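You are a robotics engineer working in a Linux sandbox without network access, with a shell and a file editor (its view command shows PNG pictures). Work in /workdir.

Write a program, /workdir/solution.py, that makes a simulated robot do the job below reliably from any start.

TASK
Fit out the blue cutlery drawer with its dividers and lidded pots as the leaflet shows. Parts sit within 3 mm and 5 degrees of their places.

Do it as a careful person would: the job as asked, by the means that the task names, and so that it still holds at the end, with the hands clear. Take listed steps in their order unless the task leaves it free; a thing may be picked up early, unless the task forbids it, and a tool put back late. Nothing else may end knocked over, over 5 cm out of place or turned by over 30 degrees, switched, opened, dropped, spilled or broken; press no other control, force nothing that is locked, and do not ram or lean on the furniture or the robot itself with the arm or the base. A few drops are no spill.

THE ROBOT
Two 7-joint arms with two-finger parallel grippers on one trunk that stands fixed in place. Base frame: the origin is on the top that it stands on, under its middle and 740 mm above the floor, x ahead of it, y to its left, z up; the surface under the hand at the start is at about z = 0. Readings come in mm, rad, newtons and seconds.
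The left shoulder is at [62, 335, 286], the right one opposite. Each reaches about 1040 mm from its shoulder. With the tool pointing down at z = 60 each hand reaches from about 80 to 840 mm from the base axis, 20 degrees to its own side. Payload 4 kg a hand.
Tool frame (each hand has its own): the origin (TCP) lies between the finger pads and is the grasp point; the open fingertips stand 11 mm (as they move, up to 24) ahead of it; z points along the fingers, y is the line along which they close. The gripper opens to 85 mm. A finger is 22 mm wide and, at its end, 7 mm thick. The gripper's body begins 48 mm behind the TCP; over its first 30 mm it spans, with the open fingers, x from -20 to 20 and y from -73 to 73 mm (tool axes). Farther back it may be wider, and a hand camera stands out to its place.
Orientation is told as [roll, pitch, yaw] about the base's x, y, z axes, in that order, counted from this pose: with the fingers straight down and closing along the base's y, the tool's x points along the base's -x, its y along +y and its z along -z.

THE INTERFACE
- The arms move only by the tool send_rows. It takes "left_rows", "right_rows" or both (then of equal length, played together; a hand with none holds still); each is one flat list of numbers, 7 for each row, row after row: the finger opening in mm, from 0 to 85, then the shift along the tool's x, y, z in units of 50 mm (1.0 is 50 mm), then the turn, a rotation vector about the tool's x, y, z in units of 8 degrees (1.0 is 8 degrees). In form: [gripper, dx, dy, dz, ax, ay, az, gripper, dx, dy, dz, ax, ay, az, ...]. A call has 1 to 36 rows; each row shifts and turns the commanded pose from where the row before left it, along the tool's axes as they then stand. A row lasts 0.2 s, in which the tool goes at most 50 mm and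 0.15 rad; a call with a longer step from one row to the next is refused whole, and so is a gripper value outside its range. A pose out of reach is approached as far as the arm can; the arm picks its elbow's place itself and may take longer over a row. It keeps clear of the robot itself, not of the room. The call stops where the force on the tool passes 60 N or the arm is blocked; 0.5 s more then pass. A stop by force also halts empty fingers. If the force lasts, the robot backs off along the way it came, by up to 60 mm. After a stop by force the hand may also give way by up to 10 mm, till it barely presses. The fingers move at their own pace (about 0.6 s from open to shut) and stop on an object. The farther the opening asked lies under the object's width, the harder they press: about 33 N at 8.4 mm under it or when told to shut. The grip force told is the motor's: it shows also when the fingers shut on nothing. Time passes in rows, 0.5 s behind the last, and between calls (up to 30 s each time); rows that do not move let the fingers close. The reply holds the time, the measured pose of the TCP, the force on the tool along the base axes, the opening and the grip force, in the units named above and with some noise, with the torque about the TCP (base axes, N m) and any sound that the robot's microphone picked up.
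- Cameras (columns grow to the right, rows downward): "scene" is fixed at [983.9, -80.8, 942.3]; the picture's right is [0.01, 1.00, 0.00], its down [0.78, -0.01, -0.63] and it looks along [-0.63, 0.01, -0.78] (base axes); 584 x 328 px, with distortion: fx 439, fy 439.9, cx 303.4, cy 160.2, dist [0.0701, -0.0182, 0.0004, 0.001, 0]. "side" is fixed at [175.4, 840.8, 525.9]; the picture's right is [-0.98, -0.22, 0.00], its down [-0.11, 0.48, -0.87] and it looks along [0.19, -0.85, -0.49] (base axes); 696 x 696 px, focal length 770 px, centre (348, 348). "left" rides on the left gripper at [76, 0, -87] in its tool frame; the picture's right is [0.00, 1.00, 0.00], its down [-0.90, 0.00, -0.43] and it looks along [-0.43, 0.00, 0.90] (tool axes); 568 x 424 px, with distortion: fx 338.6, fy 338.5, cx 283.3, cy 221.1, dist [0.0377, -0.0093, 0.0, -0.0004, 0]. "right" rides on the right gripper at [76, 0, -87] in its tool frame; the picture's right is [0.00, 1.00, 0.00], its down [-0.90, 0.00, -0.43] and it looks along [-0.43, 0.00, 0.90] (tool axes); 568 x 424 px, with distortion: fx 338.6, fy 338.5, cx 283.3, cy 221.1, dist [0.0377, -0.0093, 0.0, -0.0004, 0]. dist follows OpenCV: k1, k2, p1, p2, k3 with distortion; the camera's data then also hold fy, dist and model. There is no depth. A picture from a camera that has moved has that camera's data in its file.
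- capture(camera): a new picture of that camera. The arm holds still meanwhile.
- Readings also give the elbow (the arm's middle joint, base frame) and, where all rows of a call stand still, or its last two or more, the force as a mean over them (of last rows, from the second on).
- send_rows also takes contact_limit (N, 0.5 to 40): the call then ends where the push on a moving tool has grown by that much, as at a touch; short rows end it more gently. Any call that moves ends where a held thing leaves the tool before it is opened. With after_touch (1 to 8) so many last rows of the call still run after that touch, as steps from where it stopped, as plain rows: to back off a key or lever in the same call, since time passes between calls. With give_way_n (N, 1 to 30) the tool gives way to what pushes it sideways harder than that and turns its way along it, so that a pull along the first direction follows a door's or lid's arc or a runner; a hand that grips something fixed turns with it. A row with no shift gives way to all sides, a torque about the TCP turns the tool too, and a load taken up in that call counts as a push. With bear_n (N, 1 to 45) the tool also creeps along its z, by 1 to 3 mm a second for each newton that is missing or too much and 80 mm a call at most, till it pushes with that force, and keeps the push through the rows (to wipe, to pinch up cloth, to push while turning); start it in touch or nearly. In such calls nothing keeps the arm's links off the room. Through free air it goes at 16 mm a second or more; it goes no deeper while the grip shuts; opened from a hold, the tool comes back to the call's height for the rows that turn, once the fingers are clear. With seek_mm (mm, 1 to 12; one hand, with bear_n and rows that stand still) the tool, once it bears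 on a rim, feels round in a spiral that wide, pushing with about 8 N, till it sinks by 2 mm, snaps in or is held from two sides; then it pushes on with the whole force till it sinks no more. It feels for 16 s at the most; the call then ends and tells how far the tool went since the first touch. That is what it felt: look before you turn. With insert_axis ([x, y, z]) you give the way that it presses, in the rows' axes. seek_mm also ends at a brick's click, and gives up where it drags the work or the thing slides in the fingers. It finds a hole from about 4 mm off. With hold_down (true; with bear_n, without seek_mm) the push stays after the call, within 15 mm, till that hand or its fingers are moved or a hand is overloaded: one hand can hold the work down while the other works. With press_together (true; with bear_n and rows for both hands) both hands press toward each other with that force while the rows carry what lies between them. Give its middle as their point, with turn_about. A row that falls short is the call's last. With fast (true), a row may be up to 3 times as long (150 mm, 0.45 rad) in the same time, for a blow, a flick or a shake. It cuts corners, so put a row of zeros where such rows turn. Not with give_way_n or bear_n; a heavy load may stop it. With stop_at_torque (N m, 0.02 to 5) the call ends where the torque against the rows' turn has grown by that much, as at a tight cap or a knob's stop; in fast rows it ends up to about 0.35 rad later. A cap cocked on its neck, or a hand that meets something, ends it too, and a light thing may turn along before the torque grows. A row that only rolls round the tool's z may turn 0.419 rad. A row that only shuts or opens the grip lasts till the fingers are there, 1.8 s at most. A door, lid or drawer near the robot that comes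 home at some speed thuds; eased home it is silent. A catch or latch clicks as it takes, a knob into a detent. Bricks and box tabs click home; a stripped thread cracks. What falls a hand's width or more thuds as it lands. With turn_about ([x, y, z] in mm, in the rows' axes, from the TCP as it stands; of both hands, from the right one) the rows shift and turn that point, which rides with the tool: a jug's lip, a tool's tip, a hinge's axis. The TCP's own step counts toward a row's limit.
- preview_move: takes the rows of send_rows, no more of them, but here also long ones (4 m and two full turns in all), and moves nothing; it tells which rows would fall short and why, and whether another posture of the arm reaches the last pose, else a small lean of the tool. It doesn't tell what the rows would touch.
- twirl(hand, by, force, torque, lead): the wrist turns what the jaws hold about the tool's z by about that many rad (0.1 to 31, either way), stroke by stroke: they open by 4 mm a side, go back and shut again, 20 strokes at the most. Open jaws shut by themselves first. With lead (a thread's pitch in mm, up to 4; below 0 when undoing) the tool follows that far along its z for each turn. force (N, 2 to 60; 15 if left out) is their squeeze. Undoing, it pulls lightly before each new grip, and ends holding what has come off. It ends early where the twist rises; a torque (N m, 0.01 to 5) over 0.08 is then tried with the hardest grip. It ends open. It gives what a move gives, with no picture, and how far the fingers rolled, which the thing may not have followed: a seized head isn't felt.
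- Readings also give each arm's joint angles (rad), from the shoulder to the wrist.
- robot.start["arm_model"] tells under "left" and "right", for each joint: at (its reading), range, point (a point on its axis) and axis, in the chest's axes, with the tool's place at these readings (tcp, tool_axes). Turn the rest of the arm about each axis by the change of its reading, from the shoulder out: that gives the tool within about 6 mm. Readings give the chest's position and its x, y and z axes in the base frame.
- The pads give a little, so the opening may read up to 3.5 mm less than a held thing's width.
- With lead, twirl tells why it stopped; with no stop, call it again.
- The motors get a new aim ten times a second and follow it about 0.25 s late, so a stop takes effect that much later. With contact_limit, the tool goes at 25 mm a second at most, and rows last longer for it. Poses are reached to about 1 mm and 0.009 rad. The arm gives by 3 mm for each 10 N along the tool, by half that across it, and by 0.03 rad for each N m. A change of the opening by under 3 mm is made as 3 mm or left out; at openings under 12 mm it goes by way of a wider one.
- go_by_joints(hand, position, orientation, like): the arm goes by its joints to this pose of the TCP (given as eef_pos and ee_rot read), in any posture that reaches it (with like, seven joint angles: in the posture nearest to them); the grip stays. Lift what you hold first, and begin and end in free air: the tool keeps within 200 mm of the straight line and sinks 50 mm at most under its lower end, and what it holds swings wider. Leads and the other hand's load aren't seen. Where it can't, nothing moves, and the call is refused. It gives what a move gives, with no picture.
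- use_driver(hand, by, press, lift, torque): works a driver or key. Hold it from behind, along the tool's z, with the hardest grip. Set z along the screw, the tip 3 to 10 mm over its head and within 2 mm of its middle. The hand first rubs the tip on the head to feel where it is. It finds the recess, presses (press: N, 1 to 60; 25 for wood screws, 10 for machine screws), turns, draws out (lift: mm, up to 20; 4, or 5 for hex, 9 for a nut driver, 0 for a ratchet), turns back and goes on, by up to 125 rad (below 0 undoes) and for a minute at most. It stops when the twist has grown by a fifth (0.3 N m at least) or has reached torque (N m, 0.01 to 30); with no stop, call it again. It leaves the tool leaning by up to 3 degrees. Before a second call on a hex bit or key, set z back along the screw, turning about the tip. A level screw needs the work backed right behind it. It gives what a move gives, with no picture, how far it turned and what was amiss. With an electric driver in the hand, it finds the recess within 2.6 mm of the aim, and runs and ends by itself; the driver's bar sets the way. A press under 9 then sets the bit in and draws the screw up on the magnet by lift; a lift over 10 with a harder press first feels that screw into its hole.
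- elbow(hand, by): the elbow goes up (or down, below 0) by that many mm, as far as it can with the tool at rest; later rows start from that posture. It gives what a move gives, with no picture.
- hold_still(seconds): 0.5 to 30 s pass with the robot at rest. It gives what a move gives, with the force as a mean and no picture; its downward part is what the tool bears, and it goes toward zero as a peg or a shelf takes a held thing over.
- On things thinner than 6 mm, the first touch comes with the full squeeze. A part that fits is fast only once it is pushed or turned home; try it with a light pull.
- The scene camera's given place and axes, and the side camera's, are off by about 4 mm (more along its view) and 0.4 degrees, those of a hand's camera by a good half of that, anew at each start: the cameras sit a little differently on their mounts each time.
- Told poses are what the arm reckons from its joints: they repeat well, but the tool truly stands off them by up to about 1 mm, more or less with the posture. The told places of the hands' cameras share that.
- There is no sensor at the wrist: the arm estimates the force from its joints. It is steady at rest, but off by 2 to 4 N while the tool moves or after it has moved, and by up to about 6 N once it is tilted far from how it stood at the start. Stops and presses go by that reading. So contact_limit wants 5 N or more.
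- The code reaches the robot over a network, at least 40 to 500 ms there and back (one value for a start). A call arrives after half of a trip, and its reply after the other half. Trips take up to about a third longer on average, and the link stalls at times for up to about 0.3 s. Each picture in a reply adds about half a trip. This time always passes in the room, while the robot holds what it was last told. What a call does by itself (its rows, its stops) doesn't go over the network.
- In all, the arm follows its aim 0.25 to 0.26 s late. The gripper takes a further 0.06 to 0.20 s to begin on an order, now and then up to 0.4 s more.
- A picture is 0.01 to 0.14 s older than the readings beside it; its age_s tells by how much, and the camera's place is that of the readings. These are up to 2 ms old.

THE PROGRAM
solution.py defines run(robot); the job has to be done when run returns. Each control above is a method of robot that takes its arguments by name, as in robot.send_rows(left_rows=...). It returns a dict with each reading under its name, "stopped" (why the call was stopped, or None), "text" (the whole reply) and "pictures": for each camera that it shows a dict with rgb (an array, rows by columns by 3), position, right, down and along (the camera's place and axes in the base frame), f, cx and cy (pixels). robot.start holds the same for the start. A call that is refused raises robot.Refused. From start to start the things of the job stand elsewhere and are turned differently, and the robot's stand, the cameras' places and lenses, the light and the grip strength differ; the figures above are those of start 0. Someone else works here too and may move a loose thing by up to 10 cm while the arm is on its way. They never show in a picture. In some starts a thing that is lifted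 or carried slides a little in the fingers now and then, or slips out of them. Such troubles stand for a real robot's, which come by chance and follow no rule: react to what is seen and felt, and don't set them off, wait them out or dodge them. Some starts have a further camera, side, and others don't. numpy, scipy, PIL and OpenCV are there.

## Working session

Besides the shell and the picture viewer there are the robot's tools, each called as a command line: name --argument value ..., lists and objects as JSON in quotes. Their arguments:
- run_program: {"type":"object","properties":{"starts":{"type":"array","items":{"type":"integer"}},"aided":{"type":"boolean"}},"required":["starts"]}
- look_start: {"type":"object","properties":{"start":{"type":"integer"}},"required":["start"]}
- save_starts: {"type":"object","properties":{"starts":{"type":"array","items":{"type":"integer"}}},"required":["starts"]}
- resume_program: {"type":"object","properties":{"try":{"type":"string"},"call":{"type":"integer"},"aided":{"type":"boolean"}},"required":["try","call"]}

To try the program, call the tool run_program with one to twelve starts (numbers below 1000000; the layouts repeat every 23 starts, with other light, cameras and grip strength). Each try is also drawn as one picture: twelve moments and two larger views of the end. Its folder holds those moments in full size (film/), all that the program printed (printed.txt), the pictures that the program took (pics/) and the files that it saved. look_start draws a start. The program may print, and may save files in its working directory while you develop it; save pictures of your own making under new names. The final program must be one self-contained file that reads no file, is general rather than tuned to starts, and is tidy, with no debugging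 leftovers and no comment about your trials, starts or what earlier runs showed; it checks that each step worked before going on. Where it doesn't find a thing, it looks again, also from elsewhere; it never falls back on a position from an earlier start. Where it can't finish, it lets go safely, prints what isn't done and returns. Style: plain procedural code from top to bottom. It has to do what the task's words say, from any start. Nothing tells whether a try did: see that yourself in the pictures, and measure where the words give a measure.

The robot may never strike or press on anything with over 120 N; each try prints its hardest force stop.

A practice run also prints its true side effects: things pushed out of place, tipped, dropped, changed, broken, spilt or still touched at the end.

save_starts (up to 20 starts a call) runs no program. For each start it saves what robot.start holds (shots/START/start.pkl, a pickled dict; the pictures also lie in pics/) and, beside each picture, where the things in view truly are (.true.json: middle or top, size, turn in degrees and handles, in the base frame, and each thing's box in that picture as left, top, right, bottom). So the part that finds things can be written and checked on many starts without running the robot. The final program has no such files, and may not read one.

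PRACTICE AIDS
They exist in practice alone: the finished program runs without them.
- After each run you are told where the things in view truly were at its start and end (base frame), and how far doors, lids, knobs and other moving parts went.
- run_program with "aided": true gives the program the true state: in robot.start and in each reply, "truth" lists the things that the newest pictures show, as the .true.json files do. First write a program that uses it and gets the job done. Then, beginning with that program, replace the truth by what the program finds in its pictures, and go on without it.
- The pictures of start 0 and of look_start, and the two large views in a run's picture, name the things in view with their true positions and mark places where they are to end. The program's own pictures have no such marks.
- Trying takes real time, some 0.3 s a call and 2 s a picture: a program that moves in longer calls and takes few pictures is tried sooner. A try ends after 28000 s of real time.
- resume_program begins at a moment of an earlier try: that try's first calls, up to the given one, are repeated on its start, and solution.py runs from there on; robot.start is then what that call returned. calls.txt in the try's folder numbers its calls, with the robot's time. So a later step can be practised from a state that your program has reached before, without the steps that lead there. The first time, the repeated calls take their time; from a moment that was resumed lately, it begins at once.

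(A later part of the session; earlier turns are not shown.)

```bash
cd /workdir/src; cat c_vision.py d_find.py d_hunt.py
```

```text
# ------------------------------------------------------------------ seeing

COLUMN = np.array([[(-42., 42), (-42, 42), (0, 340)]])
RING = np.array([(np.cos(angle), np.sin(angle), 0) for angle in np.arange(12) * np.pi / 6])
LIGHT_AND_COLOUR = np.float32([[.6, 1.5, .4], [.6, 0, -.8], [.6, -1.5, .4]])


def make_shot(hand, picture, tool, screens):
    rgb = picture['rgb'].astype(np.float32)
    rgb *= 100 / max(rgb.mean(), 20)
    soft = cv2.GaussianBlur(rgb, (0, 0), 1.)
    tints = (soft[..., :2] - soft[..., 2:]) / (soft.sum(2, keepdims=True) + 30)
    warmth, yellow = np.moveaxis(tints - np.percentile(tints, 35, axis=(0, 1)), 2, 0).astype(np.float32)
    walnut = np.clip(cv2.GaussianBlur(warmth - 2 * yellow, (0, 0), 1.2) / .012 - .4, 0, 1) * np.clip(warmth / .02, 0, 1)
    return dict(picture, hand=hand, tool=tool, image=rgb @ LIGHT_AND_COLOUR, warmth=warmth, walnut=walnut, screens=screens)


def camera(shot):
    return shot['tool'] @ state['mount'][shot['hand']]


def pixels(shot, points):
    """Where points given in the camera's frame fall in its picture."""
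    depth = np.maximum(points[..., 2], 1.)
    x, y = np.clip(points[..., 0] / depth, -1.5, 1.5), np.clip(points[..., 1] / depth, -1.5, 1.5)
    k1, k2, p1, p2, k3 = shot.get('dist', np.zeros(5))
    r = x * x + y * y
    swell = 1 + r * (k1 + r * (k2 + r * k3))
    x, y = x * swell + 2 * p1 * x * y + p2 * (r + 2 * x * x), y * swell + p1 * (r + 2 * y * y) + 2 * p2 * x * y
    return np.stack([shot['cx'] + shot['f'] * x, shot['cy'] + shot.get('fy', shot['f']) * y], -1)


def in_picture(shot, spots, margin=5):
    height, width = shot['warmth'].shape
    return (spots > margin).all(-1) & (spots < [width - 1 - margin, height - 1 - margin]).all(-1)


def sample(image, spots):
    spots = spots.astype(np.float32)
    return cv2.remap(image, spots[..., 0], spots[..., 1], cv2.INTER_LINEAR, borderMode=cv2.BORDER_REPLICATE)


def screened(shot, points, but=None):
    """Which points (base frame) the robot or a known thing hides from the camera."""
    screens = shot['screens'] + [(MODELS[thing['kind']]['boxes'] + [-.5, .5], thing['pose']) for thing in things if thing is not but]
    eye = camera(shot)[:3, 3]
    return hits_on(screens, eye, points - eye) < 1


def edges_in_sight(shot, thing, view):
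    """The thing's edge points that the picture shows, when view is its pose in the camera's frame.

    Gives their numbers, their normals in the picture, whether they lie on the thing's outline,
    and whether another edge runs so close that the two blur into one.
    """
    model = MODELS[thing['kind']]
    points, eye = model['points'], inv(view)[:3, 3]
    ahead = apply(view, points)
    spots = pixels(shot, ahead)
    along = pixels(shot, apply(view, points + model['along'])) - spots
    scale = norm(along, axis=1)
    normals = along[:, ::-1] * [1, -1] / np.maximum(scale, 1e-6)[:, None]
    facing = np.einsum('nkj,nj->nk', model['normals'], eye - points) > 0
    far_sides = pixels(shot, apply(view, points[:, None] + model['faces'])) - spots[:, None]
    widths = np.einsum('nkj,nj->nk', far_sides, normals)
    blurred, outline = (facing & (np.abs(widths) < 3)).any(1), ~facing.all(1)
    seen = (ahead[:, 2] > 20) & in_picture(shot, spots) & facing.any(1) & (outline | ~blurred)
    seen &= scale * ahead[:, 2] / shot['f'] > .25
    seen[seen] = first_hits(model['boxes'], eye, (points + .15 * model['normals'].sum(1) - eye)[seen]) > 1
    seen[seen] = ~screened(shot, apply(camera(shot), ahead[seen]), thing)
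    normals *= np.where(outline, -np.sign((widths * facing).sum(1)), 1)[:, None]
    return np.flatnonzero(seen), normals[seen], outline[seen], blurred[seen]


def edge_offsets(shot, spots, normals, reach):
    """How far along each normal the clearest near edge lies (px), and how clear it is (0 to 1)."""
    steps = np.arange(-np.ceil(reach) - 2, np.ceil(reach) + 2.01, .5)
    across = spots[:, None] + steps[None, :, None] * normals[:, None]
    along = (normals[:, ::-1] * [1, -1])[:, None]
    profile = sum(sample(shot['image'], across + k * along) for k in range(-2, 3)) / 5
    slope = norm(profile[:, 4:] + profile[:, 3:-1] - profile[:, 1:-3] - profile[:, :-4], axis=2) / 3
    steps = steps[2:-2]
    peaks = (slope[:, 1:-1] >= slope[:, :-2]) & (slope[:, 1:-1] > slope[:, 2:])
    merit = peaks * slope[:, 1:-1] * np.exp(-(steps[1:-1] / reach) ** 2)
    rows, best = np.arange(len(spots)), merit.argmax(1) + 1
    before, peak, after = slope[rows, best - 1], slope[rows, best], slope[rows, best + 1]
    offsets = steps[best] + .25 * (before - after) / np.minimum(before - 2 * peak + after, -1e-6)
    found = merit.max(1) > 0
    return offsets * found, np.clip(peak / 10, 0, 1) ** 2 * found


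def fit(shots, thing, spread, pivot=None, capture=3., mount_spread=(0,) * 6):
    """Fit the thing's edges to the pictures, starting from its pose.

    spread tells how unsure that pose is along and about the pivot's axes (the thing's own, if
    none is given); capture is how far off an edge may be. With mount_spread, the error of the
    camera's mount is fitted too. Gives the pose, and how far the mount must be put right.
    """
    points = MODELS[thing['kind']]['points']
    pivot = thing['pose'] if pivot is None else pivot
    rest = inv(pivot) @ thing['pose']
    spread = np.array([*spread, *mount_spread], float)
    free = np.flatnonzero(spread)
    x = np.zeros(12)

    def view(shot, x):
        change = x * spread
        return inv(camera(shot) @ nudge(change[6:])) @ pivot @ nudge(change[:6]) @ rest

    for share in (1, .7, .45, .3, 0, 0):
        errors, slopes, weights, limits = [], [], [], []
        for shot in shots:
            numbers, normals, outline, blurred = edges_in_sight(shot, thing, view(shot, x))
            if len(numbers) < 6:
                continue
            ahead = apply(view(shot, x), points[numbers])
            spots = pixels(shot, ahead)
            reach = np.clip(share * capture * shot['f'] / np.median(ahead[:, 2]), 2, 30)
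            offsets, clear = edge_offsets(shot, spots, normals, reach)
            moved = [pixels(shot, apply(view(shot, x + 1e-3 * np.eye(12)[k]), points[numbers])) for k in free]
            slopes.append(((np.array(moved) - spots) * normals).sum(2).T / 1e-3)
            errors.append(-offsets)
            weights.append(clear * np.where(blurred, .2, 1) * np.where(outline | (share < .5), 1, .1))
            limits.append(np.full(len(numbers), reach / 3))
        if not errors:
            break
        errors, slopes, weights, limits = map(np.concatenate, (errors, slopes, weights, limits))
        step = np.zeros(len(free))
        for slack in (3, 2, 1, 1, 1, 1):
            trust = weights / (1 + ((errors + slopes @ step) / (slack * limits)) ** 2) ** 2 / .25
            step = -np.linalg.solve(slopes.T * trust @ slopes + np.eye(len(free)), slopes.T * trust @ errors + x[free])
        x[free] += step
    return pivot @ nudge((x * spread)[:6]) @ rest, nudge((x * spread)[6:])


def walnut_share(shot, thing, points, if_hidden):
    """What share of these points on the thing shows the colour of the lids' wood."""
    view = inv(camera(shot)) @ thing['pose']
    eye, spots = inv(view)[:3, 3], pixels(shot, apply(view, points))
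    seen = in_picture(shot, spots) & (first_hits(MODELS[thing['kind']]['boxes'], eye, points - eye) > 1)
    seen &= ~screened(shot, apply(thing['pose'], points), thing)
    return sample(shot['walnut'], spots[None, seen]).mean() if seen.sum() > 1 else if_hidden


def likeness(shot, thing):
    """How well the picture bears the thing out (0 to 1), or None if it hardly shows its place."""
    model = MODELS[thing['kind']]
    view = inv(camera(shot)) @ thing['pose']
    numbers, normals, outline, blurred = edges_in_sight(shot, thing, view)
    if outline.sum() < 20:
        return None
    spots = pixels(shot, apply(view, model['points'][numbers]))
    offsets, clear = edge_offsets(shot, spots, normals, 3)
    hits = np.minimum(3 * clear, 1) * np.exp(-(offsets / np.where(blurred, 2, 1.3)) ** 4)
    weights = model['shares'][numbers] * np.where(outline, 1, .3)
    wooden = sample(shot['warmth'], (spots - 2 * normals)[None, outline]) > .02
    value = np.average(hits, weights=weights) * min(1, wooden.mean() / .6)
    if thing['kind'] == 'lid':
        rings = (15, 10.2), (21, 10.2), (3, -.2), (7, -.2), (11, -.2), (16, -.2)
        plate = walnut_share(shot, thing, np.vstack([RING * radius + (0, 0, z) for radius, z in rings]), 1)
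        knob = walnut_share(shot, thing, np.vstack([RING * 3 + (0, 0, 26.2), RING[::3] * 8.2 + (0, 0, 20)]), .2)
        value *= min(1, plate / .9) ** 2 * min(1, 1.15 - .85 * knob)
    return value


def overall_likeness(shots, thing):
    """The mean likeness in the two pictures that show the thing best."""
    values = sorted(value for value in (likeness(shot, thing) for shot in shots) if value is not None)
    return np.mean(values[-2:]) if values else 0.


def outline_spots(shots, kind, area, count):
    """Likely poses of a kind within an area (x0, x1, y0, y1).

    The pictures are laid onto the level of the kind's top, where its outline has its true shape.
    """
    model, top = MODELS[kind], KINDS[kind]['top']
    cell = 3. if kind == 'drawer' else 2.
    chosen = np.isclose(model['points'][:, 2], top) & (model['normals'][:, :, 2].sum(1) == 1)
    points, along, shares = model['points'][chosen], model['along'][chosen], model['shares'][chosen]
    inward = model['faces'][chosen].sum(1) * [1, 1, 0]
    inward /= norm(inward, axis=1)[:, None]
    radius = int(norm(points[:, :2], axis=1).max() / cell) + 5
    xs, ys = (np.arange(low - radius * cell, high + radius * cell, cell) for low, high in (area[:2], area[2:]))
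    level = np.stack(np.broadcast_arrays(xs[:, None], ys, top), -1)
    layers, views = np.zeros((3, len(xs), len(ys)), np.float32), 0
    for shot in shots:
        spots = pixels(shot, apply(inv(camera(shot)), level))
        eye, coarse = camera(shot)[:3, 3], level[::3, ::3]
        behind = eye + (coarse - eye) * (eye[2] - FLOOR - 1) / (eye[2] - top)
        covered = screened(shot, behind.reshape(-1, 3)).reshape(coarse.shape[:2])
        valid = in_picture(shot, spots) & ~covered.repeat(3, 0).repeat(3, 1)[:len(xs), :len(ys)]
        laid = cv2.GaussianBlur(sample(cv2.GaussianBlur(shot['image'], (0, 0), .8), spots), (0, 0), .6)
        dx, dy = cv2.Sobel(laid, cv2.CV_32F, 0, 1) / 8, cv2.Sobel(laid, cv2.CV_32F, 1, 0) / 8
        power = (dx * dx + dy * dy).sum(2) + 9 ** 2
        layers += valid * np.array([(dy * dy - dx * dx).sum(2) / power, -2 * (dx * dy).sum(2) / power,
                                    np.clip(sample(shot['warmth'], spots) / .04, 0, 1)])
        views = views + valid
    layers /= np.maximum(views, 1).astype(np.float32)
    best, best_turn = np.zeros(layers.shape[1:]), np.zeros(layers.shape[1:])
    for turn in np.arange(0, 2 * np.pi / max(KINDS[kind]['turns'], 2), min(.08, 1.6 / radius)):
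        angles = 2 * (np.arctan2(along[:, 1], along[:, 0]) + turn)
        sums = []
        for layer, where, values in ((0, points, np.cos(angles)), (1, points, np.sin(angles)),
                                     (2, points + 2 * inward, 1), (2, points - 5 * inward, 1)):
            kernel = np.zeros((2 * radius + 1,) * 2, np.float32)
            np.add.at(kernel, tuple(np.rint(apply(flat(0, 0, turn), where)[:, :2] / cell + radius).astype(int).T), values * shares)
            sums.append(cv2.filter2D(layers[layer], -1, kernel / shares.sum(), borderType=cv2.BORDER_CONSTANT))
        score = (sums[0] + sums[1]) * sums[2] * (1 - .3 * sums[3])
        best_turn[score > best] = turn
        best = np.maximum(best, score)
    best[:radius] = best[-radius:] = best[:, :radius] = best[:, -radius:] = 0
    poses = []
    while len(poses) < count and best.max() > .12:
        i, j = np.unravel_index(best.argmax(), best.shape)
        poses.append(flat(xs[i], ys[j], best_turn[i, j]))
        best[(np.abs(apply(inv(poses[-1]), level)[..., :2]) < np.maximum(.6 * points[:, :2].max(0), 7)).all(2)] = 0
    return poses


# ------------------------------------------------------------------ finding things

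ON_TABLE = (4, 4, .15, .002, .002, .06)


def overlaps(thing, other):
    """Whether the two would stand in each other."""
    points = apply(inv(other['pose']) @ thing['pose'], MODELS[thing['kind']]['points'])
    return 'stand' not in other['kind'] and inside(bounds(MODELS[other['kind']]['boxes']) + [-2, 2], points).any()


def search(shots, kinds, area):
    """Add to the known things those of these kinds that the pictures show standing in the area."""
    found = []
    for kind in kinds:
        for pose in outline_spots(shots, kind, area, 7):
            for turn in (0, np.pi)[:1 + (KINDS[kind]['turns'] == 1)]:
                thing = dict(kind=kind, pose=pose @ flat(0, 0, turn), home=False)
                thing['pose'] = fit(shots, thing, ON_TABLE)[0]
                found.append((overall_likeness(shots, thing), thing))
    for value, thing in sorted(found, key=lambda pair: -pair[0]):
        if value > .66 and missing(thing['kind']) and not any(overlaps(thing, other) for other in things):
            things.append(thing)


def missing(kind):
    """How many parts of this kind have still to be found."""
    wanted = sum(len(places) for name, places, _, _ in STEPS if name == kind)
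    return wanted - sum(thing['kind'] == kind for thing in things)


# ------------------------------------------------------------------ finding a part that has fallen
# It may lie in any pose. Many poses are tried against the edges that no known thing accounts
# for, and the best are varied and tried again until they fit.

DIRECTIONS = 12


def strange_edges(shot, kind):
    """The edges by the kind's wood that no known thing accounts for, in the picture with its distortion undone.

    Gives them as rays, the distance to the nearest of each direction, and how deep each pixel can see.
    """
    height, width = shot['warmth'].shape
    centre, eye = np.array([shot['cx'], shot['cy']]), camera(shot)
    rays = np.dstack([(np.mgrid[:width, :height].T - centre) / shot['f'], np.ones((height, width))])
    spots = pixels(shot, 100 * rays)
    image = cv2.GaussianBlur(sample(shot['image'], spots), (0, 0), 1.)
    dx, dy = cv2.Sobel(image, cv2.CV_32F, 1, 0), cv2.Sobel(image, cv2.CV_32F, 0, 1)
    angle = np.arctan2(2 * (dx * dy).sum(2), (dx * dx - dy * dy).sum(2)) / 2
    strength = np.sqrt((dx * dx + dy * dy).sum(2))
    edges = cv2.Canny(np.int16(strength * np.cos(angle)), np.int16(strength * np.sin(angle)), 20, 40, L2gradient=True) > 0
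    square, walnut = np.ones((7, 7), np.uint8), sample(shot['walnut'], spots)
    wood = cv2.morphologyEx(walnut, cv2.MORPH_OPEN, square) > .5 if kind == 'lid' else sample(shot['warmth'], spots) > .025
    edges &= cv2.dilate(np.uint8(wood), square) > 0

    def depth_of(screens):
        coarse = rays[::2, ::2]
        hits = hits_on(screens, eye[:3, 3], coarse.reshape(-1, 3) @ eye[:3, :3].T).reshape(coarse.shape[:2])
        return np.float32(hits.repeat(2, 0).repeat(2, 1)[:height, :width])

    known = cv2.dilate(np.uint8((depth_of(shot['screens']) < np.inf) | ~in_picture(shot, spots)), square)
    for thing in (thing for thing in things if kind != 'lid' or thing['kind'] == 'lid'):
        model, view = MODELS[thing['kind']], inv(eye) @ thing['pose']
        numbers = edges_in_sight(shot, thing, view)[0]
        ends = apply(view, model['points'][numbers, None] + model['along'][numbers, None] * [[-2.5], [2.5]])
        cv2.polylines(known, list(np.int32(np.rint(centre + shot['f'] * ends[..., :2] / ends[..., 2:]))), False, 1, 3)
    edges &= known == 0
    depth = depth_of([(MODELS[thing['kind']]['boxes'], thing['pose']) for thing in things]) * 1.01
    nearness = [cv2.distanceTransform(np.uint8(~edges | (np.abs(np.sin(angle - k * np.pi / DIRECTIONS)) > .3)), cv2.DIST_L2, 3)
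                for k in range(DIRECTIONS)]
    along = np.stack([-np.sin(angle[edges]), np.cos(angle[edges]), 0 * angle[edges]], 1)
    return dict(eye=eye, f=shot['f'], centre=centre, distances=np.minimum(nearness, 50), depth=np.where(known, 0, depth),
                walnut=walnut, rays=rays[edges] @ eye[:3, :3].T, planes=np.cross(rays[edges], along) @ eye[:3, :3].T)


def support(maps, kind, poses, blur, every=1):
    """For each pose, how many pixels of its edges the strange edges bear out, less a share of all that should show."""
    def project(points):
        x, y, z = axes @ points.T + places[..., None]
        z = np.maximum(z, 20)
        height, width = found['depth'].shape
        column = np.int32(np.clip(found['centre'][0] + .5 + found['f'] * x / z, 0, width - 1))
        row = np.int32(np.clip(found['centre'][1] + .5 + found['f'] * y / z, 0, height - 1))
        return x / z, y / z, row, column, z < found['depth'][row, column]

    model, total = MODELS[kind], np.zeros(len(poses))
    points, along, normals = (np.float32(model[name][::every]) for name in ('points', 'along', 'normals'))
    for found in maps:
        views = np.float32(inv(found['eye']) @ poses)
        axes, places = views[:, :3, :3].transpose(1, 0, 2), views[:, :3, 3].T
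        x, y, row, column, shown = project(points)
        eyes = -np.einsum('inj,in->nj', axes, places)
        first, second = (eyes @ normals[:, k].T > (points * normals[:, k]).sum(1) for k in (0, 1))
        ax, ay, az = axes @ along.T
        ax, ay = ax - x * az, ay - y * az
        direction = np.int32(np.arctan2(-ax, ay) * DIRECTIONS / np.pi + 2 * DIRECTIONS + .5) % DIRECTIONS
        weights = ((first ^ second) + .4 * (first & second)) * shown * np.hypot(ax, ay)
        hits = np.exp(-(found['distances'][direction, row, column] / blur) ** 2)
        if kind == 'lid':
            _, _, row, column, shown = project(np.float32(RING * 17 + (0, 0, 7)))
            hits *= ((found['walnut'][row, column] * shown).sum(1, keepdims=True) + 1) / (shown.sum(1, keepdims=True) + 1)
        total += (weights * (hits - .3)).sum(1)
    return total * every


def guesses(maps, kind, near, radius, count, dice):
    """Poses that each lay one edge of the part, mostly a level one, along a strange edge."""
    model = MODELS[kind]
    eyes = np.vstack([np.tile(found['eye'][:3, 3], (len(found['rays']), 1)) for found in maps])
    rays, planes = (np.vstack([found[name] for found in maps]) for name in ('rays', 'planes'))
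    close = np.flatnonzero(norm(eyes + rays * (near[2] - eyes[:, 2:]) / rays[:, 2:] - near, axis=1) < radius)
    if len(close) < 30:
        return np.zeros((0, 4, 4))
    pick, point = dice.choice(close, count), dice.integers(len(model['points']), size=count)
    places = eyes[pick] + rays[pick] * (dice.uniform(5, 90, (count, 1)) - eyes[pick, 2:]) / rays[pick, 2:]
    planes = unit(planes[pick])
    level = unit(np.cross(planes, UP))
    slope = dice.normal(size=(count, 1)) * dice.choice((.01, .15, .6), (count, 1))
    line = (level * np.cos(slope) + np.cross(planes, level) * np.sin(slope)) * dice.choice((-1, 1), (count, 1))
    across = unit(np.cross(UP, line))
    roll = dice.integers(4, size=(count, 1)) * np.pi / 2 + dice.normal(size=(count, 1)) * dice.choice((.01, .2, .8), (count, 1))
    across = across * np.cos(roll) + np.cross(line, across) * np.sin(roll)
    own = model['along'][point], model['normals'][point, 0]
    poses = np.tile(np.eye(4), (count, 1, 1))
    poses[:, :3, :3] = np.stack([line, across, np.cross(line, across)], 2) @ np.stack([*own, np.cross(*own)], 1)
    poses[:, :3, 3] = places - np.einsum('nij,nj->ni', poses[:, :3, :3], model['points'][point])
    lowest = (poses[:, 2, :3] @ model['points'][::7].T).min(1) + poses[:, 2, 3]
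    return poses[(lowest > -4) & (lowest < 80)]


def middle_of(kind):
    points = MODELS[kind]['points']
    return (points.min(0) + points.max(0)) / 2


def hunt(maps, kind, near, radius):
    """The poses, best first, in which a part of this kind best explains the strange edges round a point."""
    dice, middle = np.random.default_rng(len(state['failed'])), frame(middle_of(kind))
    size, points = np.ptp(MODELS[kind]['points'], axis=0), len(MODELS[kind]['points'])
    levers = np.hypot(np.roll(size, 1), np.roll(size, 2)) / 2
    poses = guesses(maps, kind, near, radius, 150000, dice) if maps else []
    if not len(poses):
        return []
    scores = np.concatenate([support(maps, kind, batch, 5, points // 45) for batch in np.array_split(poses, 50)])
    for keep, blur in ((400, 5), (250, 4), (120, 3), (60, 2), (30, 1.5)):
        poses = poses[np.argsort(-scores)[:keep]]
        for _ in range(6):
            steps = dice.normal(size=(12 * len(poses), 6)) * dice.choice((0, .3, 1, 3), (12 * len(poses), 6)) * blur / 2
            steps[::12] = 0
            changes = np.tile(np.eye(4), (len(steps), 1, 1))
            changes[:, :3, :3], changes[:, :3, 3] = Rotation.from_rotvec(steps[:, 3:] / levers).as_matrix(), steps[:, :3]
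            varied = poses.repeat(12, 0) @ middle @ changes @ inv(middle)
            scores = support(maps, kind, varied, blur, points // 90).reshape(-1, 12)
            poses, scores = varied[12 * np.arange(len(poses)) + scores.argmax(1)], scores.max(1)
    distinct = []
    for pose in poses[np.argsort(-scores)]:
        if all(distance(pose @ middle, other @ middle) > 5 or abs(pose[:3, 2] @ other[:3, 2]) < .97 for other in distinct):
            distinct.append(pose)
    return distinct[:6]


def look_alikes(kind, pose):
    """The poses in which a part fills about the same space as in this one."""
    middle, quarter = frame((0, 0, 7) if kind == 'lid' else middle_of(kind)), np.pi / 2
    turns = [(0, 0, 0), (np.pi, 0, 0)]
    if kind == 'long divider':
        turns += [(0, np.pi, 0), (0, 0, np.pi)]
    if kind == 'pot':
        turns += [(quarter, 0, 0), (-quarter, 0, 0), (0, quarter, 0), (0, -quarter, 0)]
    lifts = (0, -5, 5) if kind == 'lid' else (0,)
    return [pose @ middle @ frame((0, 0, lift), spin(turn)) @ inv(middle) for turn in turns for lift in lifts]


def room_of(thing):
    """How far the thing is from the table or the nearest other thing; less than zero if it is in one."""
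    points = apply(thing['pose'], points_in(MODELS[thing['kind']]['boxes'], 4))
    return min(points[:, 2].min(), room_around(points, thing))


def best_fit(shots, maps, kind, poses):
    """Fit a part to the pictures from each of the poses, and give the one that they bear out best."""
    found = []
    for pose in poses:
        thing = dict(kind=kind, pose=pose, home=False)
        thing['pose'] = fit(shots, thing, (3, 3, 3, .06, .06, .06), pose @ frame(middle_of(kind)))[0]
        values = [value for value in (likeness(shot, thing) for shot in shots) if value is not None] or [0]
        merit = max(support(maps, kind, thing['pose'][None], 2)[0], 0) ** .5 * np.mean(values)
        merit /= 1 + (max(0, abs(room_of(thing)) - 2) / 8) ** 2
        found.append((merit * (1.1 if thing['pose'][2, 2] > .9 else 1), thing))
    return max(found, key=lambda pair: pair[0], default=(0, None))[1]
```

```bash
cd /workdir/src; cat e_arm.py f_plan.py g_look.py
```

```text
# ------------------------------------------------------------------ the arms

def call(control, **arguments):
    """Use one of the robot's controls, keep its readings, and tell why it stopped, if it did."""
    reply = getattr(state['robot'], control)(**arguments)
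    state['readings'] = reply
    return reply['stopped']


def tool(hand):
    readings = state['readings']
    return frame(readings[hand + '_eef_pos'], Rotation.from_euler('xyz', readings[hand + '_ee_rot']).as_matrix() @ FINGERS_DOWN)


def gap(hand):
    return state['readings'][hand + '_finger_gap']


def shoulder(hand):
    return np.array([*state['arms'][hand]['point'][0][:2], state['chest'][2, 3]])


def chain(hand, angles):
    """The tool's pose, and the joints' points and axes, at these joint angles."""
    arm, moved, points, axes = state['arms'][hand], state['chest'], [], []
    for point, axis, at, angle in zip(np.array(arm['point']), np.array(arm['axis']), arm['at'], angles):
        points.append(apply(moved, point))
        axes.append(moved[:3, :3] @ axis)
        turned = spin(axis / norm(axis) * (angle - at))
        moved = moved @ frame(point - turned @ point, turned)
    return moved @ frame(arm['tcp'], np.array(arm['tool_axes']).T), np.array(points), np.array(axes)


def wrist(pose):
    return apply(pose, (0, 0, -310))


def turning_sense(hand):
    """The sense in which the first and the last joint turn a downward tool, seen from above."""
    return np.sign(state['arms'][hand]['axis'][0][2])


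def posture(hand, pose):
    """Joint angles that reach the pose with the elbow up and well within range, or None."""
    out = wrist(pose) - shoulder(hand)
    if not 252 < norm(out) < 715:
        return None
    up, bearing = turning_sense(hand), np.arctan2(out[1], out[0])
    angles = np.array([up * bearing, .6, 0, 1.6, 0, 1, up * ((heading(pose) - bearing + np.pi) % (2 * np.pi) - np.pi)])
    for _ in range(30):
        reached, points, axes = chain(hand, angles)
        error = np.append((pose - reached)[:3, 3] / 300, reached[:3, :3] @ turn_between(reached, pose))
        if norm(error) < 1e-3:
            angles = (angles + np.pi) % (2 * np.pi) - np.pi
            limits = np.array(state['arms'][hand]['range'])[:, 1] - [.3, .2, .2, .02, 1.4, .15, .3]
            return angles if (np.abs(angles) < limits).all() and angles[5] > .15 else None
        slopes = np.vstack([np.cross(axes, reached[:3, 3] - points).T / 300, axes.T]) * [1, 1, 0, 1, 1, 1, 1]
        step = slopes.T @ np.linalg.solve(slopes @ slopes.T + 1e-4 * np.eye(6), error)
        angles += step * min(1, .5 / np.abs(step).max())
    return None


def send(hand, rows, **options):
    for first in range(0, len(rows), 36):
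        numbers = [float(number) for row in rows[first:first + 36] for number in row]
        stopped = call('send_rows', **{hand + '_rows': numbers}, **options)
        if stopped:
            return stopped
    return None


def rows_for(hand, move, step):
    """Rows that shift the tool by this vector (base frame), in steps of at most so many mm."""
    count = int(max(1, np.ceil(norm(move) / step)))
    return [[state['opening'][hand], *(move @ tool(hand)[:3, :3] / count / 50), 0, 0, 0]] * count


def shift(hand, move, step=25., **options):
    """Move straight without turning; tells why the move stopped, if it did."""
    return send(hand, rows_for(hand, np.asarray(move, float), step), **options)


def glide(hand, goal, step=25., **options):
    return shift(hand, (goal - tool(hand))[:3, 3], step, **options)


def jaws(hand, opening):
    state['opening'][hand] = opening
    send(hand, [[opening, 0, 0, 0, 0, 0, 0]])


def rise(hand, height):
    if tool(hand)[2, 3] < height - 5 and glide(hand, at_height(tool(hand), height)):
        raise Trouble('the hand was stopped on its way up')


def swing(hand, goal, angles=None, splits=2):
    """Go through free air to a pose, by the joints, with the elbow up."""
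    angles = posture(hand, goal) if angles is None else np.array(angles)
    if angles is None:
        raise Trouble('a pose is out of reach')
    orientation = Rotation.from_matrix(goal[:3, :3] @ FINGERS_DOWN).as_euler('xyz')
    try:
        stopped = call('go_by_joints', hand=hand, position=goal[:3, 3].tolist(),
                       orientation=orientation.tolist(), like=angles.tolist())
    except state['robot'].Refused as refusal:
        if not splits:
            raise Trouble('the arm found no way') from refusal
        halfway = (angles + state['readings'][hand + '_joint angles']) / 2
        swing(hand, aloft(chain(hand, halfway)[0]), halfway, splits - 1)
        swing(hand, goal, angles, splits - 1)
    else:
        if stopped:
            raise Trouble('the hand was stopped on its way')


def settle(hand, goal):
    """Come to a near pose as closely as the joints' friction allows."""
    aim = goal
    for _ in range(4):
        swing(hand, aim, state['readings'][hand + '_joint angles'])
        error = inv(tool(hand)) @ goal
        if norm(error[:3, 3]) < .45 and norm(turn_between(tool(hand), goal)) < .003:
            return
        aim = aim @ nudge(.5 * np.append(error[:3, 3], turn_between(tool(hand), goal)))


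def park(hand):
    """Take the hand up and out to its own side."""
    if not state['parked'][hand]:
        rise(hand, TRAVEL_HEIGHT)
        side = np.sign(shoulder(hand)[1])
        swing(hand, tool_pose(*(shoulder(hand)[:2] + [250, side * 220]), 330, side * 40))
        state['parked'][hand] = True


def travel(hand, goal):
    """Go to a pose over everything on the table, with the other hand out of the way."""
    park(HANDS[hand == 'left'])
    state['parked'][hand] = False
    rise(hand, TRAVEL_HEIGHT)
    swing(hand, aloft(goal))
    if goal[2, 3] < TRAVEL_HEIGHT and glide(hand, goal):
        raise Trouble('the hand was stopped on its way down')


def carry(hand, goal):
    """Go level to a pose, in hops so short that the tool keeps its height."""
    start, angles = tool(hand), posture(hand, goal)
    if angles is None:
        raise Trouble('a pose is out of reach')
    change = angles - state['readings'][hand + '_joint angles']
    turn = heading(goal) - heading(start)
    turn += 2 * np.pi * np.round((turning_sense(hand) * (change[0] + change[6]) - turn) / (2 * np.pi))
    hops = int(max(distance(start, goal) / 80, abs(turn) / .6)) + 1
    for share in np.arange(1, hops) / hops:
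        hop = frame((start + share * (goal - start))[:3, 3], spin(share * turn * UP) @ start[:3, :3])
        outward = (wrist(hop) - shoulder(hand)) * [1, 1, 0]
        for wider in range(0, 200, 10):
            if posture(hand, raised(hop, wider, outward / norm(outward))) is not None:
                swing(hand, raised(hop, wider, outward / norm(outward)))
                break
    swing(hand, goal)


def look(hand):
    other = HANDS[hand == 'left']
    screens = [(finger_boxes(gap(hand)) + [-1.5, 1.5], tool(hand)), (hand_boxes(gap(other)) + [-3, 3], tool(other))]
    screens += [(COLUMN, flat(*shoulder(name)[:2])) for name in HANDS]
    return make_shot(hand, state['robot'].capture(camera=hand)['pictures'][hand], tool(hand), screens)


def look_from(hand, pose):
    travel(hand, pose)
    send(hand, [[state['opening'][hand], 0, 0, 0, 0, 0, 0]])
    return look(hand)


# ------------------------------------------------------------------ choosing a grip

def upward(pose):
    """The way up that lies along the finger pads of a tool in this pose."""
    up = UP - pose[2, 1] * pose[:3, 1]
    return up / max(norm(up), 1e-6)


def grip_on(kind, turn, lean, higher):
    """The tool's pose in a part's frame, when it holds the part from above."""
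    grip = tool_pose(0, 0, 0, turn, lean)
    along, slant = grip[:3, 2], np.radians(lean)
    middle = KINDS[kind]['tips'] + higher + 11 * abs(np.sin(slant)) + 7 * np.cos(slant)
    grip[:3, 3] = (0, 0, middle) - (tip_ahead(KINDS[kind]['width']) - 7) * along
    return grip


def taking_pose(way):
    return way['thing']['pose'] @ way['grip'] @ flat(0, 0, way.get('twist', 0))


@functools.cache
def hand_points(*gaps):
    return np.vstack([points_in(finger_boxes(gap), 7) for gap in gaps] + [points_in(hand_boxes(0)[8:], 15)])


def room_around(points, but):
    """The least distance from these points to the trunk, an arm's column or a known thing."""
    posts = [shoulder(hand) for hand in HANDS] + [state['chest'][:3, 3]]
    least = min(30, *(norm((points - post)[:, :2], axis=1).min() - 50 for post in posts))
    for thing in things:
        boxes, local = MODELS[thing['kind']]['boxes'], apply(inv(thing['pose']), points)
        if thing is not but and least > -10:
            least = away_from(boxes, local[inside(bounds(boxes) + [-abs(least), abs(least)], local)]).min(initial=least)
    return least


def clearance(pose, way, but):
    """How much room a hand has where it takes or leaves a part, and on its way there."""
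    points = apply(pose, hand_points(way['opening'], way['width']))
    least = points[:, 2].min() + 1.5
    points = points[points[:, 2] < max(140, least)]
    for back, every in ((0, 11), (0, 1), (15, 1), (35, 1)):
        if least > 0:
            least = min(least, room_around(points[::every] + back * upward(pose), but))
    return least


def near_leaflet(pose):
    """How far the hand reaches into the space beyond the drawer's front, where the leaflet leans."""
    x, y, z = apply(inv(things[0]['pose']) @ pose, [(0, 0, 20), (105, 0, -70), (0, -75, -50), (0, 75, -50)]).T
    return max(0, np.minimum(x - 190 - np.minimum(z, 280) / 1.4, 370 - np.abs(y)).max())


def within_reach(hand, pose, height=TRAVEL_HEIGHT):
    """Whether the arm can go straight up from the pose, clear of the trunk and the other arm."""
    line = np.linspace(shoulder(hand), wrist(pose), 25)[:, :2]
    other = shoulder(HANDS[hand == 'left'])[:2]
    x, y = line[-1]
    return (norm(line - state['chest'][:2, 3], axis=1).min() > 85 and norm(line - other, axis=1).min() > 190
            and (x > 40 or x > -200 and y * np.sign(other[1]) < -100)
            and posture(hand, pose) is not None and posture(hand, aloft(pose, height)) is not None)


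def awkwardness(hand, pose):
    """A cost for poses near the limits of the arm or near the leaflet, and for those that failed before."""
    low, high = wrist(pose) - shoulder(hand), wrist(aloft(pose)) - shoulder(hand)
    if norm(low) < 252 or norm(high) > 715:
        return np.inf
    roll = abs((heading(pose) - np.arctan2(low[1], low[0]) + np.pi) % (2 * np.pi) - np.pi)
    failures = sum(distance(pose, other) < 25 and norm(turn_between(pose, other)) < .3 for other in state['failed'])
    return .3 * max(0, 265 - norm(low)) + .2 * max(0, norm(high) - 670) + 1.5 * roll ** 2 + .2 * near_leaflet(pose) + 20 * failures


def choose_way(parts, place):
    """The best way to take one of these standing parts to a place, or None."""
    kind, ways = parts[0]['kind'], []
    turns = np.arange(0, 360, {'lid': 22.5, 'pot': 90}.get(kind, 180))
    leans = range(-20, 21, 5) if 'divider' in kind else range(-36, 25, 4)
    heights = (0, 6, 12) if 'divider' in kind else (0,)
    for thing, hand, turn, lean, higher in itertools.product(parts, HANDS, turns, leans, heights):
        grip = grip_on(kind, turn, lean, higher)
        cost = abs(lean) + 2.5 * higher + awkwardness(hand, thing['pose'] @ grip) + distance(thing['pose'], place) / 100
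        if cost < np.inf:
            ways += [dict(thing=thing, hand=hand, grip=grip, width=KINDS[kind]['width'], opening=KINDS[kind]['opening'],
                          goal=goal, cost=cost + awkwardness(hand, goal @ grip)) for goal in same_poses(thing, place)]
    best, best_cost = None, np.inf
    for way in sorted(ways, key=lambda way: way['cost']):
        start, end = way['thing']['pose'] @ way['grip'], way['goal'] @ way['grip']
        if way['cost'] >= best_cost:
            break
        if within_reach(way['hand'], start) and within_reach(way['hand'], end):
            room = clearance(start, way, way['thing'])
            cost = way['cost'] + 2 * max(0, 12 - room)
            if room > 3 and cost < best_cost and clearance(end, way, way['thing']) > 1.5:
                best, best_cost = way, cost
    return best


# ------------------------------------------------------------------ looking round

def find_drawer():
    for view in ((340, -20, 380, 0, 15), (300, 60, 400, -20, 20), (340, -120, 380, -45, 10)):
        shot, found = look_from('left', tool_pose(*view)), []
        for pose, quarter in itertools.product(outline_spots([shot], 'drawer', (180, 520, -250, 200), 2), range(4)):
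            drawer = dict(kind='drawer', pose=pose @ flat(0, 0, quarter * np.pi / 2), home=True)
            drawer['pose'] = fit([shot], drawer, (8, 8, 8, .01, .01, .05), capture=8)[0]
            found.append((likeness(shot, drawer) or 0, drawer))
        value, drawer = max(found, key=lambda pair: pair[0], default=(0, None))
        if value > .75:
            drawer['pose'] = flat(*drawer['pose'][:2, 3], heading(drawer['pose']))
            things.insert(0, drawer)
            return
    raise Trouble('the drawer is not in sight')


def calibrate(hand):
    """Look at the drawer from all round to learn how the hand's camera sits on its mount."""
    drawer, side = things[0], np.sign(shoulder(hand)[1])
    x, y = drawer['pose'][:2, 3]
    views = [(0, 0, 300, -90, 0), (-60, -60, 220, -140, 10), (60, -60, 220, -45, 10), (60, 60, 220, 45, 10),
             (70, 70, 110, 90, 0), (-70, 70, 110, 0, 0), (-70, 70, 370, 0, 0)]
    shots = [look_from(hand, tool_pose(x + dx, y + dy * side, z, turn * side, lean)) for dx, dy, z, turn, lean in views]
    drawer['pose'], correction = fit(shots, drawer, (10, 10, 0, 0, 0, .03), capture=9,
                                     mount_spread=(3, 3, 5, .007, .007, .007))
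    state['mount'][hand] = state['mount'][hand] @ correction
    if overall_likeness(shots, drawer) < .7:
        raise Trouble('the drawer could not be measured')


def survey(hand):
    """Look for the parts on this hand's side of the drawer."""
    if hand == 'left':
        shots = [look_from(hand, tool_pose(*view)) for view in ((340, 330, 330, 0, 12), (340, 300, 300, -90, 5))]
        search(shots, LONG_KINDS, (150, 500, 150, 550))
    else:
        shots = [look_from(hand, tool_pose(*view)) for view in
                 ((200, -140, 380, 55, 0), (470, -330, 380, 0, 15), (420, -520, 380, 0, 15), (270, -470, 380, -35, 0))]
        for kind in ('pot', 'short divider', 'lid'):
            search(shots, [kind], (-60, 680, -680, -150))
    for thing in list(things):
        if 'divider' in thing['kind'] and ('short' in thing['kind']) == (hand == 'right'):
            things.append(dict(kind='short stand' if hand == 'right' else 'long stand', pose=thing['pose'], home=False))


def views_of(point, reach, count):
    """Pictures of a point from so far off, and from directions as different as one hand can manage."""
    best, best_spread = None, -np.inf
    for hand in HANDS:
        ways = []
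        for turn, lean in itertools.product(range(0, 360, 30), (-10, 2, 14, 26, 38)):
            pose = tool_pose(0, 0, 0, turn, lean)
            sight = pose[:3, :3] @ (-.23, 0, .97)
            pose[:3, 3] = point - reach * sight - pose[:3, :3] @ state['mount'][hand][:3, 3]
            pose = raised(pose, max(0, 150 - pose[2, 3]), -sight)
            cost = awkwardness(hand, pose) / 400
            if (cost < np.inf and near_leaflet(pose) == 0 and within_reach(hand, pose)
                    and room_around(apply(pose, hand_points(85)), None) > 25):
                ways.append((pose, sight, cost))
        chosen, spread = [], 0
        while ways and len(chosen) < count:
            merits = [min([norm(sight - other) for _, other, _ in chosen], default=1) - cost for _, sight, cost in ways]
            spread += max(merits)
            chosen.append(ways.pop(np.argmax(merits)))
        if spread > best_spread:
            best, best_spread = (hand, chosen), spread
    (hand, chosen), shots = best, []
    jaws(hand, 85)
    for pose, _, _ in sorted(chosen, key=lambda way: posture(hand, way[0])[6]):
        with contextlib.suppress(Trouble):
            shots.append(look_from(hand, pose))
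    return shots
```

```bash
cd /workdir/src; cat k_hand.py z_dev.py
```

```text
# ------------------------------------------------------------------ taking a part and putting it in
# A way tells which thing is held by which hand, with which grip (the tool's pose in the
# thing's frame), how wide the thing is there and how far the jaws open for it.

def confirm(thing, shot, spread, capture=3):
    thing['pose'] = fit([shot], thing, spread, thing['pose'] @ frame(middle_of(thing['kind'])), capture)[0]
    value = likeness(shot, thing)
    if value is not None and value < .35:
        raise Trouble('the %s is not where it was' % thing['kind'])


def see_drawer(shot, spread, capture):
    """Measure the drawer anew; what is in it goes with it."""
    drawer = things[0]
    change = fit([shot], drawer, spread, capture=capture)[0] @ inv(drawer['pose'])
    for thing in things:
        if thing['home']:
            thing['pose'] = change @ thing['pose']


def holds(way):
    return abs(gap(way['hand']) - way['width']) < 4


def see_held(way, shot, longest_slide):
    """Measure how the part sits in the fingers, and how far it has slid down in them."""
    thing, pose = way['thing'], shot['tool']
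    if not holds(way):
        raise Trouble('the %s has slipped out of the fingers' % thing['kind'])
    up, across = upward(pose), pose[:3, 1]
    pivot = frame(pose[:3, 3], np.array([np.cross(across, up), across, up]).T)
    along, turn = {'lid': (1, .04), 'pot': (1, .003)}.get(thing['kind'], (0, .003))
    as_taken, found = raised(pose @ way['held'], way['slid'], up), []
    for slide in np.arange(0, longest_slide + 1, 3):
        thing['pose'] = raised(as_taken, -slide, up)
        thing['pose'] = fit([shot], thing, (along, 1, 1.5 * (slide > 0), 0, 0, turn), pivot, capture=2)[0]
        slid = (as_taken - thing['pose'])[:3, 3] @ up
        if slide == 0 or slid > 2:
            found.append(((likeness(shot, thing) or 0) - .06 * (slide > 0), slid, thing['pose']))
    _, way['slid'], thing['pose'] = max(found, key=lambda entry: entry[0])
    way['held'] = inv(pose) @ thing['pose']


def close_on(way, back, spread):
    """From where the hand looks at the part, go in against the direction back and grip it."""
    thing, hand = way['thing'], way['hand']
    confirm(thing, look(hand), spread)
    if glide(hand, raised(taking_pose(way), 60, back), 10):
        raise Trouble('the hand was stopped on its way to the %s' % thing['kind'])
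    settle(hand, raised(taking_pose(way), 50, back))
    if glide(hand, taking_pose(way), 3, contact_limit=10):
        state['failed'].append(taking_pose(way))
        raise Trouble('the fingers met something on their way to the %s' % thing['kind'])
    confirm(thing, look(hand), np.minimum(spread, (1.5, 1.5, 1.5, .01, .01, .01)))
    glide(hand, taking_pose(way))
    jaws(hand, 0)
    way.update(start=tool(hand), slid=0)
    state['ways'].append(way)
    if not holds(way):
        state['failed'].append(way['start'])
        raise Trouble('the fingers missed the %s' % thing['kind'])
    off = inv(tool(hand)) @ thing['pose'] @ way['grip']
    left_off = np.append(off[:3, 3], turn_between(np.eye(4), off)) * [1, 0, 1, 0, 1, 0]   # the jaws centre it
    way['held'] = nudge(left_off) @ inv(way['grip'])


def take(way, spread):
    thing, hand = way['thing'], way['hand']
    state['part'] = thing
    up = upward(taking_pose(way))
    travel(hand, raised(taking_pose(way), 100, up))
    jaws(hand, way['opening'])
    close_on(way, up, spread)


def lift(way, height):
    if shift(way['hand'], height * upward(tool(way['hand'])), 10) or not holds(way):
        raise Trouble('the %s could not be lifted' % way['thing']['kind'])


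def release(way, back):
    """Open the jaws and draw the hand back."""
    jaws(way['hand'], way['opening'] if holds(way) else state['opening'][way['hand']])
    state['ways'][:] = [other for other in state['ways'] if other is not way]
    if shift(way['hand'], back):
        raise Trouble('the hand was stopped as it drew back')


def lay_down(way, pose):
    """Lower what the hand holds onto the place that this pose of the tool gives it, and let go."""
    travel(way['hand'], raised(pose, 45))
    touched = shift(way['hand'], (0, 0, -58), 2, contact_limit=6) and holds(way)
    release(way, 110 * upward(pose))
    return touched


def press(thing, hand):
    """Press a part home with the fingertips, and tell whether its top then is where it should be."""
    opening, point = KINDS[thing['kind']]['press']
    jaws(hand, opening)
    axes = tool(hand)[:3, :3]
    lowest = axes @ (-np.clip(220 * axes[2, 0], -11, 11), 0, tip_ahead(opening))
    goal = frame(apply(thing['pose'], point) - lowest, axes)
    glide(hand, raised(goal, 55))
    for limit in (10, 22):
        glide(hand, raised(goal, -10), 2, contact_limit=limit)
        too_high = tool(hand)[2, 3] - goal[2, 3]
        note('press', inv(goal) @ tool(hand))
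        if too_high < 1.5:
            break
    glide(hand, raised(goal, 100))
    return -2.5 < too_high < 2


def make_sure(thing, hand, step, place, felt_home):
    """With the hand over a part's place in the drawer, check by touch and by sight that the part is home."""
    kind, drawer = thing['kind'], things[0]
    thing['pose'] = drawer['pose'] @ place
    if not felt_home:
        step['pressed'] = True
        if not press(thing, hand):
            raise Trouble('the %s is not down in its place' % kind)
    thing['home'], shot = step, look(hand)
    see_drawer(shot, (1, 1, 0, 0, 0, .002), 2)
    confirm(thing, shot, (1, 1, 0, 0, 0, .015) if kind in ('pot', 'lid') else (.1, .1, 0, 0, 0, 0))
    note('final', inv(drawer['pose'] @ place) @ thing['pose'])
    state['part'] = None


def put_in(way, step):
    """Take a standing part, carry it low to its place in the drawer and let it down there."""
    thing, hand, drawer = way['thing'], way['hand'], things[0]
    kind, place = thing['kind'], inv(drawer['pose']) @ way['goal']
    depth, grip_depth = step['rim'] - place[2, 3], KINDS[kind]['press'][1][2] - KINDS[kind]['tips']

    def over(height):
        return raised(drawer['pose'] @ place, height) @ inv(way['held'])

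    def left_to_go():
        return tool(hand)[2, 3] - over(0)[2, 3]

    see_drawer(look_from(hand, raised(way['goal'] @ way['grip'], 150)), (3, 3, 0, 0, 0, .01), 4)
    take(way, ON_TABLE)
    see_held(way, look(hand), 0)
    lift(way, CARRY_HEIGHT)
    carry(hand, over(CARRY_HEIGHT - place[2, 3]))
    see_held(way, look(hand), grip_depth)
    glide(hand, over(depth + 15), 5, contact_limit=8)
    shot = look(hand)
    see_held(way, shot, grip_depth)
    see_drawer(shot, (.5, .5, 0, 0, 0, .001), 1.5)
    settle(hand, over(depth + 7))
    note('aim', inv(drawer['pose'] @ place) @ tool(hand) @ way['held'])
    if not shift(hand, (0, 0, -12), 1, contact_limit=5):
        shift(hand, (0, 0, -left_to_go() - way['slid'] - 4), 2, contact_limit=10)
    note('down', inv(drawer['pose'] @ place) @ tool(hand) @ way['held'])
    if holds(way) and left_to_go() > 2.5:
        send(hand, [[0] * 7] * 2, bear_n=15, seek_mm=3, insert_axis=(-UP @ tool(hand)[:3, :3]).tolist())
        note('sought', inv(drawer['pose'] @ place) @ tool(hand) @ way['held'])
    if holds(way) and left_to_go() > 30:
        raise Trouble('the %s does not go in' % kind)
    felt_home = holds(way) and abs(left_to_go()) < 2 and way['slid'] < 1
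    release(way, 110 * UP)
    step['pressed'] = False
    make_sure(thing, hand, step, place, felt_home)


# ---- development logging
import pickle, time, traceback
np.set_printoptions(precision=2, suppress=True, linewidth=200, legacy='1.25')
_log = open('log.txt', 'w')
_n = [0]
def log(*a): print(*a, file=_log, flush=True)
def six(p): return '[%.2f %.2f %.2f | %.1f %.1f %.1f]' % (*p[:3, 3], *(1e3 * turn_between(np.eye(4), p)))
def note(name, p=None): log('  ##', name, six(p) if p is not None else '')
def _dump(name, **more):
    pickle.dump(dict(things=things, state={k: v for k, v in state.items() if k not in ('robot', 'readings')}, **more), open(name, 'wb'))
_call = call
def call(control, **a):
    _n[0] += 1
    h = a.get('hand') or ('left' if 'left_rows' in a else 'right')
    try: s = _call(control, **a)
    except Exception as e:
        _n[0] -= 1; log(_n[0], control, 'EXC', repr(e)[:300]); raise
    r = state['readings']
    opt = {k: v for k, v in a.items() if k not in ('hand', 'left_rows', 'right_rows', 'position', 'orientation', 'like', 'insert_axis')}
    extra = [l for l in r['text'].split('\n') if not l.startswith(('left_', 'right_', 'clock', 'chest', 'left h', 'right h'))]
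    log(_n[0], r['clock'], h[0], control[:4], len(a.get(h + '_rows', [])) // 7, opt or '', r[h + '_eef_pos'], r[h + '_ee_rot'], 'F', r[h + '_force'], r[h + '_finger_gap'], ('STOP ' + s[:150]) if s else '', ' / '.join(e for e in extra if 'seek_mm' in a or 'sound' in e.lower() or 'hear' in e.lower())[:400])
    return s
_look = look
def look(hand):
    _n[0] += 1
    s = _look(hand)
    log(_n[0], 'look', hand)
    _dump('s%03d.pkl' % _n[0], shot={k: v for k, v in s.items() if k not in ('image', 'warmth', 'walnut')})
    return s
_take = take
def take(way, spread):
    thing = way['thing']; g = thing['pose'] @ way['grip']
    log('==== take', thing['kind'], six(thing['pose']), way['hand'], 'tool', g[:3, 3], 'z', g[:3, 2], 'width %.0f' % way['width'], 'call', _n[0])
    return _take(way, spread)
_see_held = see_held
def see_held(way, shot, *a):
    r = _see_held(way, shot, *a)
    note('held %.2f slid %.1f' % (likeness(shot, way['thing']) or -1, way['slid']), way['grip'] @ way['held']); return r
_see_drawer = see_drawer
def see_drawer(shot, *a):
    p = things[0]['pose']; r = _see_drawer(shot, *a)
    note('drawer %.2f' % (likeness(shot, things[0]) or -1), inv(p) @ things[0]['pose']); return r
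_confirm = confirm
def confirm(thing, shot, *a):
    p = thing['pose']
    try: return _confirm(thing, shot, *a)
    finally: note('confirm %.2f' % (likeness(shot, thing) or -1), inv(p) @ thing['pose'])
_ti = Trouble.__init__
def _init(self, *a): log('!!!! TROUBLE', *a, 'call', _n[0]); _ti(self, *a)
Trouble.__init__ = _init
_locate = locate
def locate(kind, near):
    log('==== locate', kind, near, 'call', _n[0]); _dump('at%03d.pkl' % _n[0])
    return _locate(kind, near)
_plan = plan_rescue
def plan_rescue(thing, place):
    t0 = time.time(); _dump('at%03d.pkl' % _n[0]); r = _plan(thing, place)
    log('==== plan %.1fs' % (time.time() - t0), thing['kind'], 'call', _n[0], r and [w and (w['hand'], w['grip'][:3, 3], w['grip'][:3, 2], w['grip'][:3, 1], 'w %.0f o %.0f c %.1f' % (w['width'], w['opening'], w['cost'])) for w in r[:2]], r and r[2] is not None and six(r[2]), r and six(r[3]))
    return r

def truth_note(thing):
    N = {'pot': 'beech pot', 'lid': 'walnut lid'}
    T = [t for t in state.get('truth', []) if t['name'] == N.get(thing['kind'], thing['kind'])]
    if T:
        c = apply(thing['pose'], bounds(MODELS[thing['kind']]['boxes'])[0].mean(1))
        t = min(T, key=lambda t: norm(np.array(t['centre']) - c))
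        log('  ## TRUE', {k: v for k, v in t.items() if k not in ('box',)}, 'mine', c, 'x', thing['pose'][:3, 0], 'up', thing['pose'][:3, 2])
def look2(hand):
    _n[0] += 1
    robot = state['robot']; cap = robot.capture
    class R:
        Refused = robot.Refused
        def capture(self, **a):
            r = cap(**a); state['truth'] = r.get('truth', []); return r
    state['robot'] = R()
    try: s = _look(hand)
    finally: state['robot'] = robot
    log(_n[0], 'look', hand)
    _dump('s%03d.pkl' % _n[0], shot={k: v for k, v in s.items() if k not in ('image', 'warmth', 'walnut')})
    return s
look = look2
_locate2 = locate
def locate(kind, near):
    _locate2(kind, near)
    truth_note([t for t in things if t['kind'] == kind][-1])
_note = note
def note(name, p=None):
    _note(name, p)
    if name == 'final': truth_note(state['part'])
_work_on = work_on
def work_on(steps):
    _dump('w%03d.pkl' % _n[0]); return _work_on(steps)
# injected drops
_inj = dict(count=None, done=[], rng=np.random.default_rng(int(time.time() * 1e3) % 2 ** 31))
_put_in = put_in
def put_in(way, step):
    _inj['rng'] = _inj['rng']
    rng = _inj['rng']
    if rng.random() < DROPS.get(step['kind'], 0) - sum(s is step for s in _inj['done']):
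        n = int(max(distance(way['thing']['pose'], way['goal']) / 80, 1)) + 1
        _inj['count'] = int(rng.integers(0, n + 2))
    _inj['done'].append(step)
    try: return _put_in(way, step)
    finally: _inj['count'] = None
_call2 = call
def call(control, **a):
    if _inj['count'] is not None and state['ways'] and holds(state['ways'][0]) and not state['parked'][state['ways'][0]['hand']]:
        way = state['ways'][0]; h = way['hand']
        if _inj['count'] == 0:
            _inj['count'] = None; share = _inj['rng'].uniform(.15, 1)
            if control == 'send_rows':
                a[h + '_rows'] = a[h + '_rows'][:7 * max(1, int(share * len(a[h + '_rows']) / 7))]
            else:
                a['position'] = (tool(h)[:3, 3] * (1 - share) + share * np.array(a['position'])).tolist()
            _call2(control, **a)
            log('#### INJECTED DROP', way['thing']['kind'], tool(h)[:3, 3])
            _call2('send_rows', **{h + '_rows': [min(85, way['width'] + 5.), 0, 0, 0, 0, 0, 0] * 3})
            _call2('send_rows', **{h + '_rows': [0, 0, 0, 0, 0, 0, 0]})
            return 'the thing left the tool'
        _inj['count'] -= 1
    return _call2(control, **a)
_run = run
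def run(robot):
    global set_up, look_round
    if RESUME:
        def set_up(robot):
            import base64
            d = pickle.loads(base64.b64decode(RESUME)); things[:] = d['things']; state.update(d['state'], robot=robot, readings=robot.start); _n[0] = RESUME_N
            for s in state['steps']: s.setdefault('pressed', False)
        def look_round(): pass
    try: _run(robot)
    except Exception as e:
        log(traceback.format_exc()); print('CRASH', repr(e), _n[0])
    log('END', len(undone()), 'undone')
```

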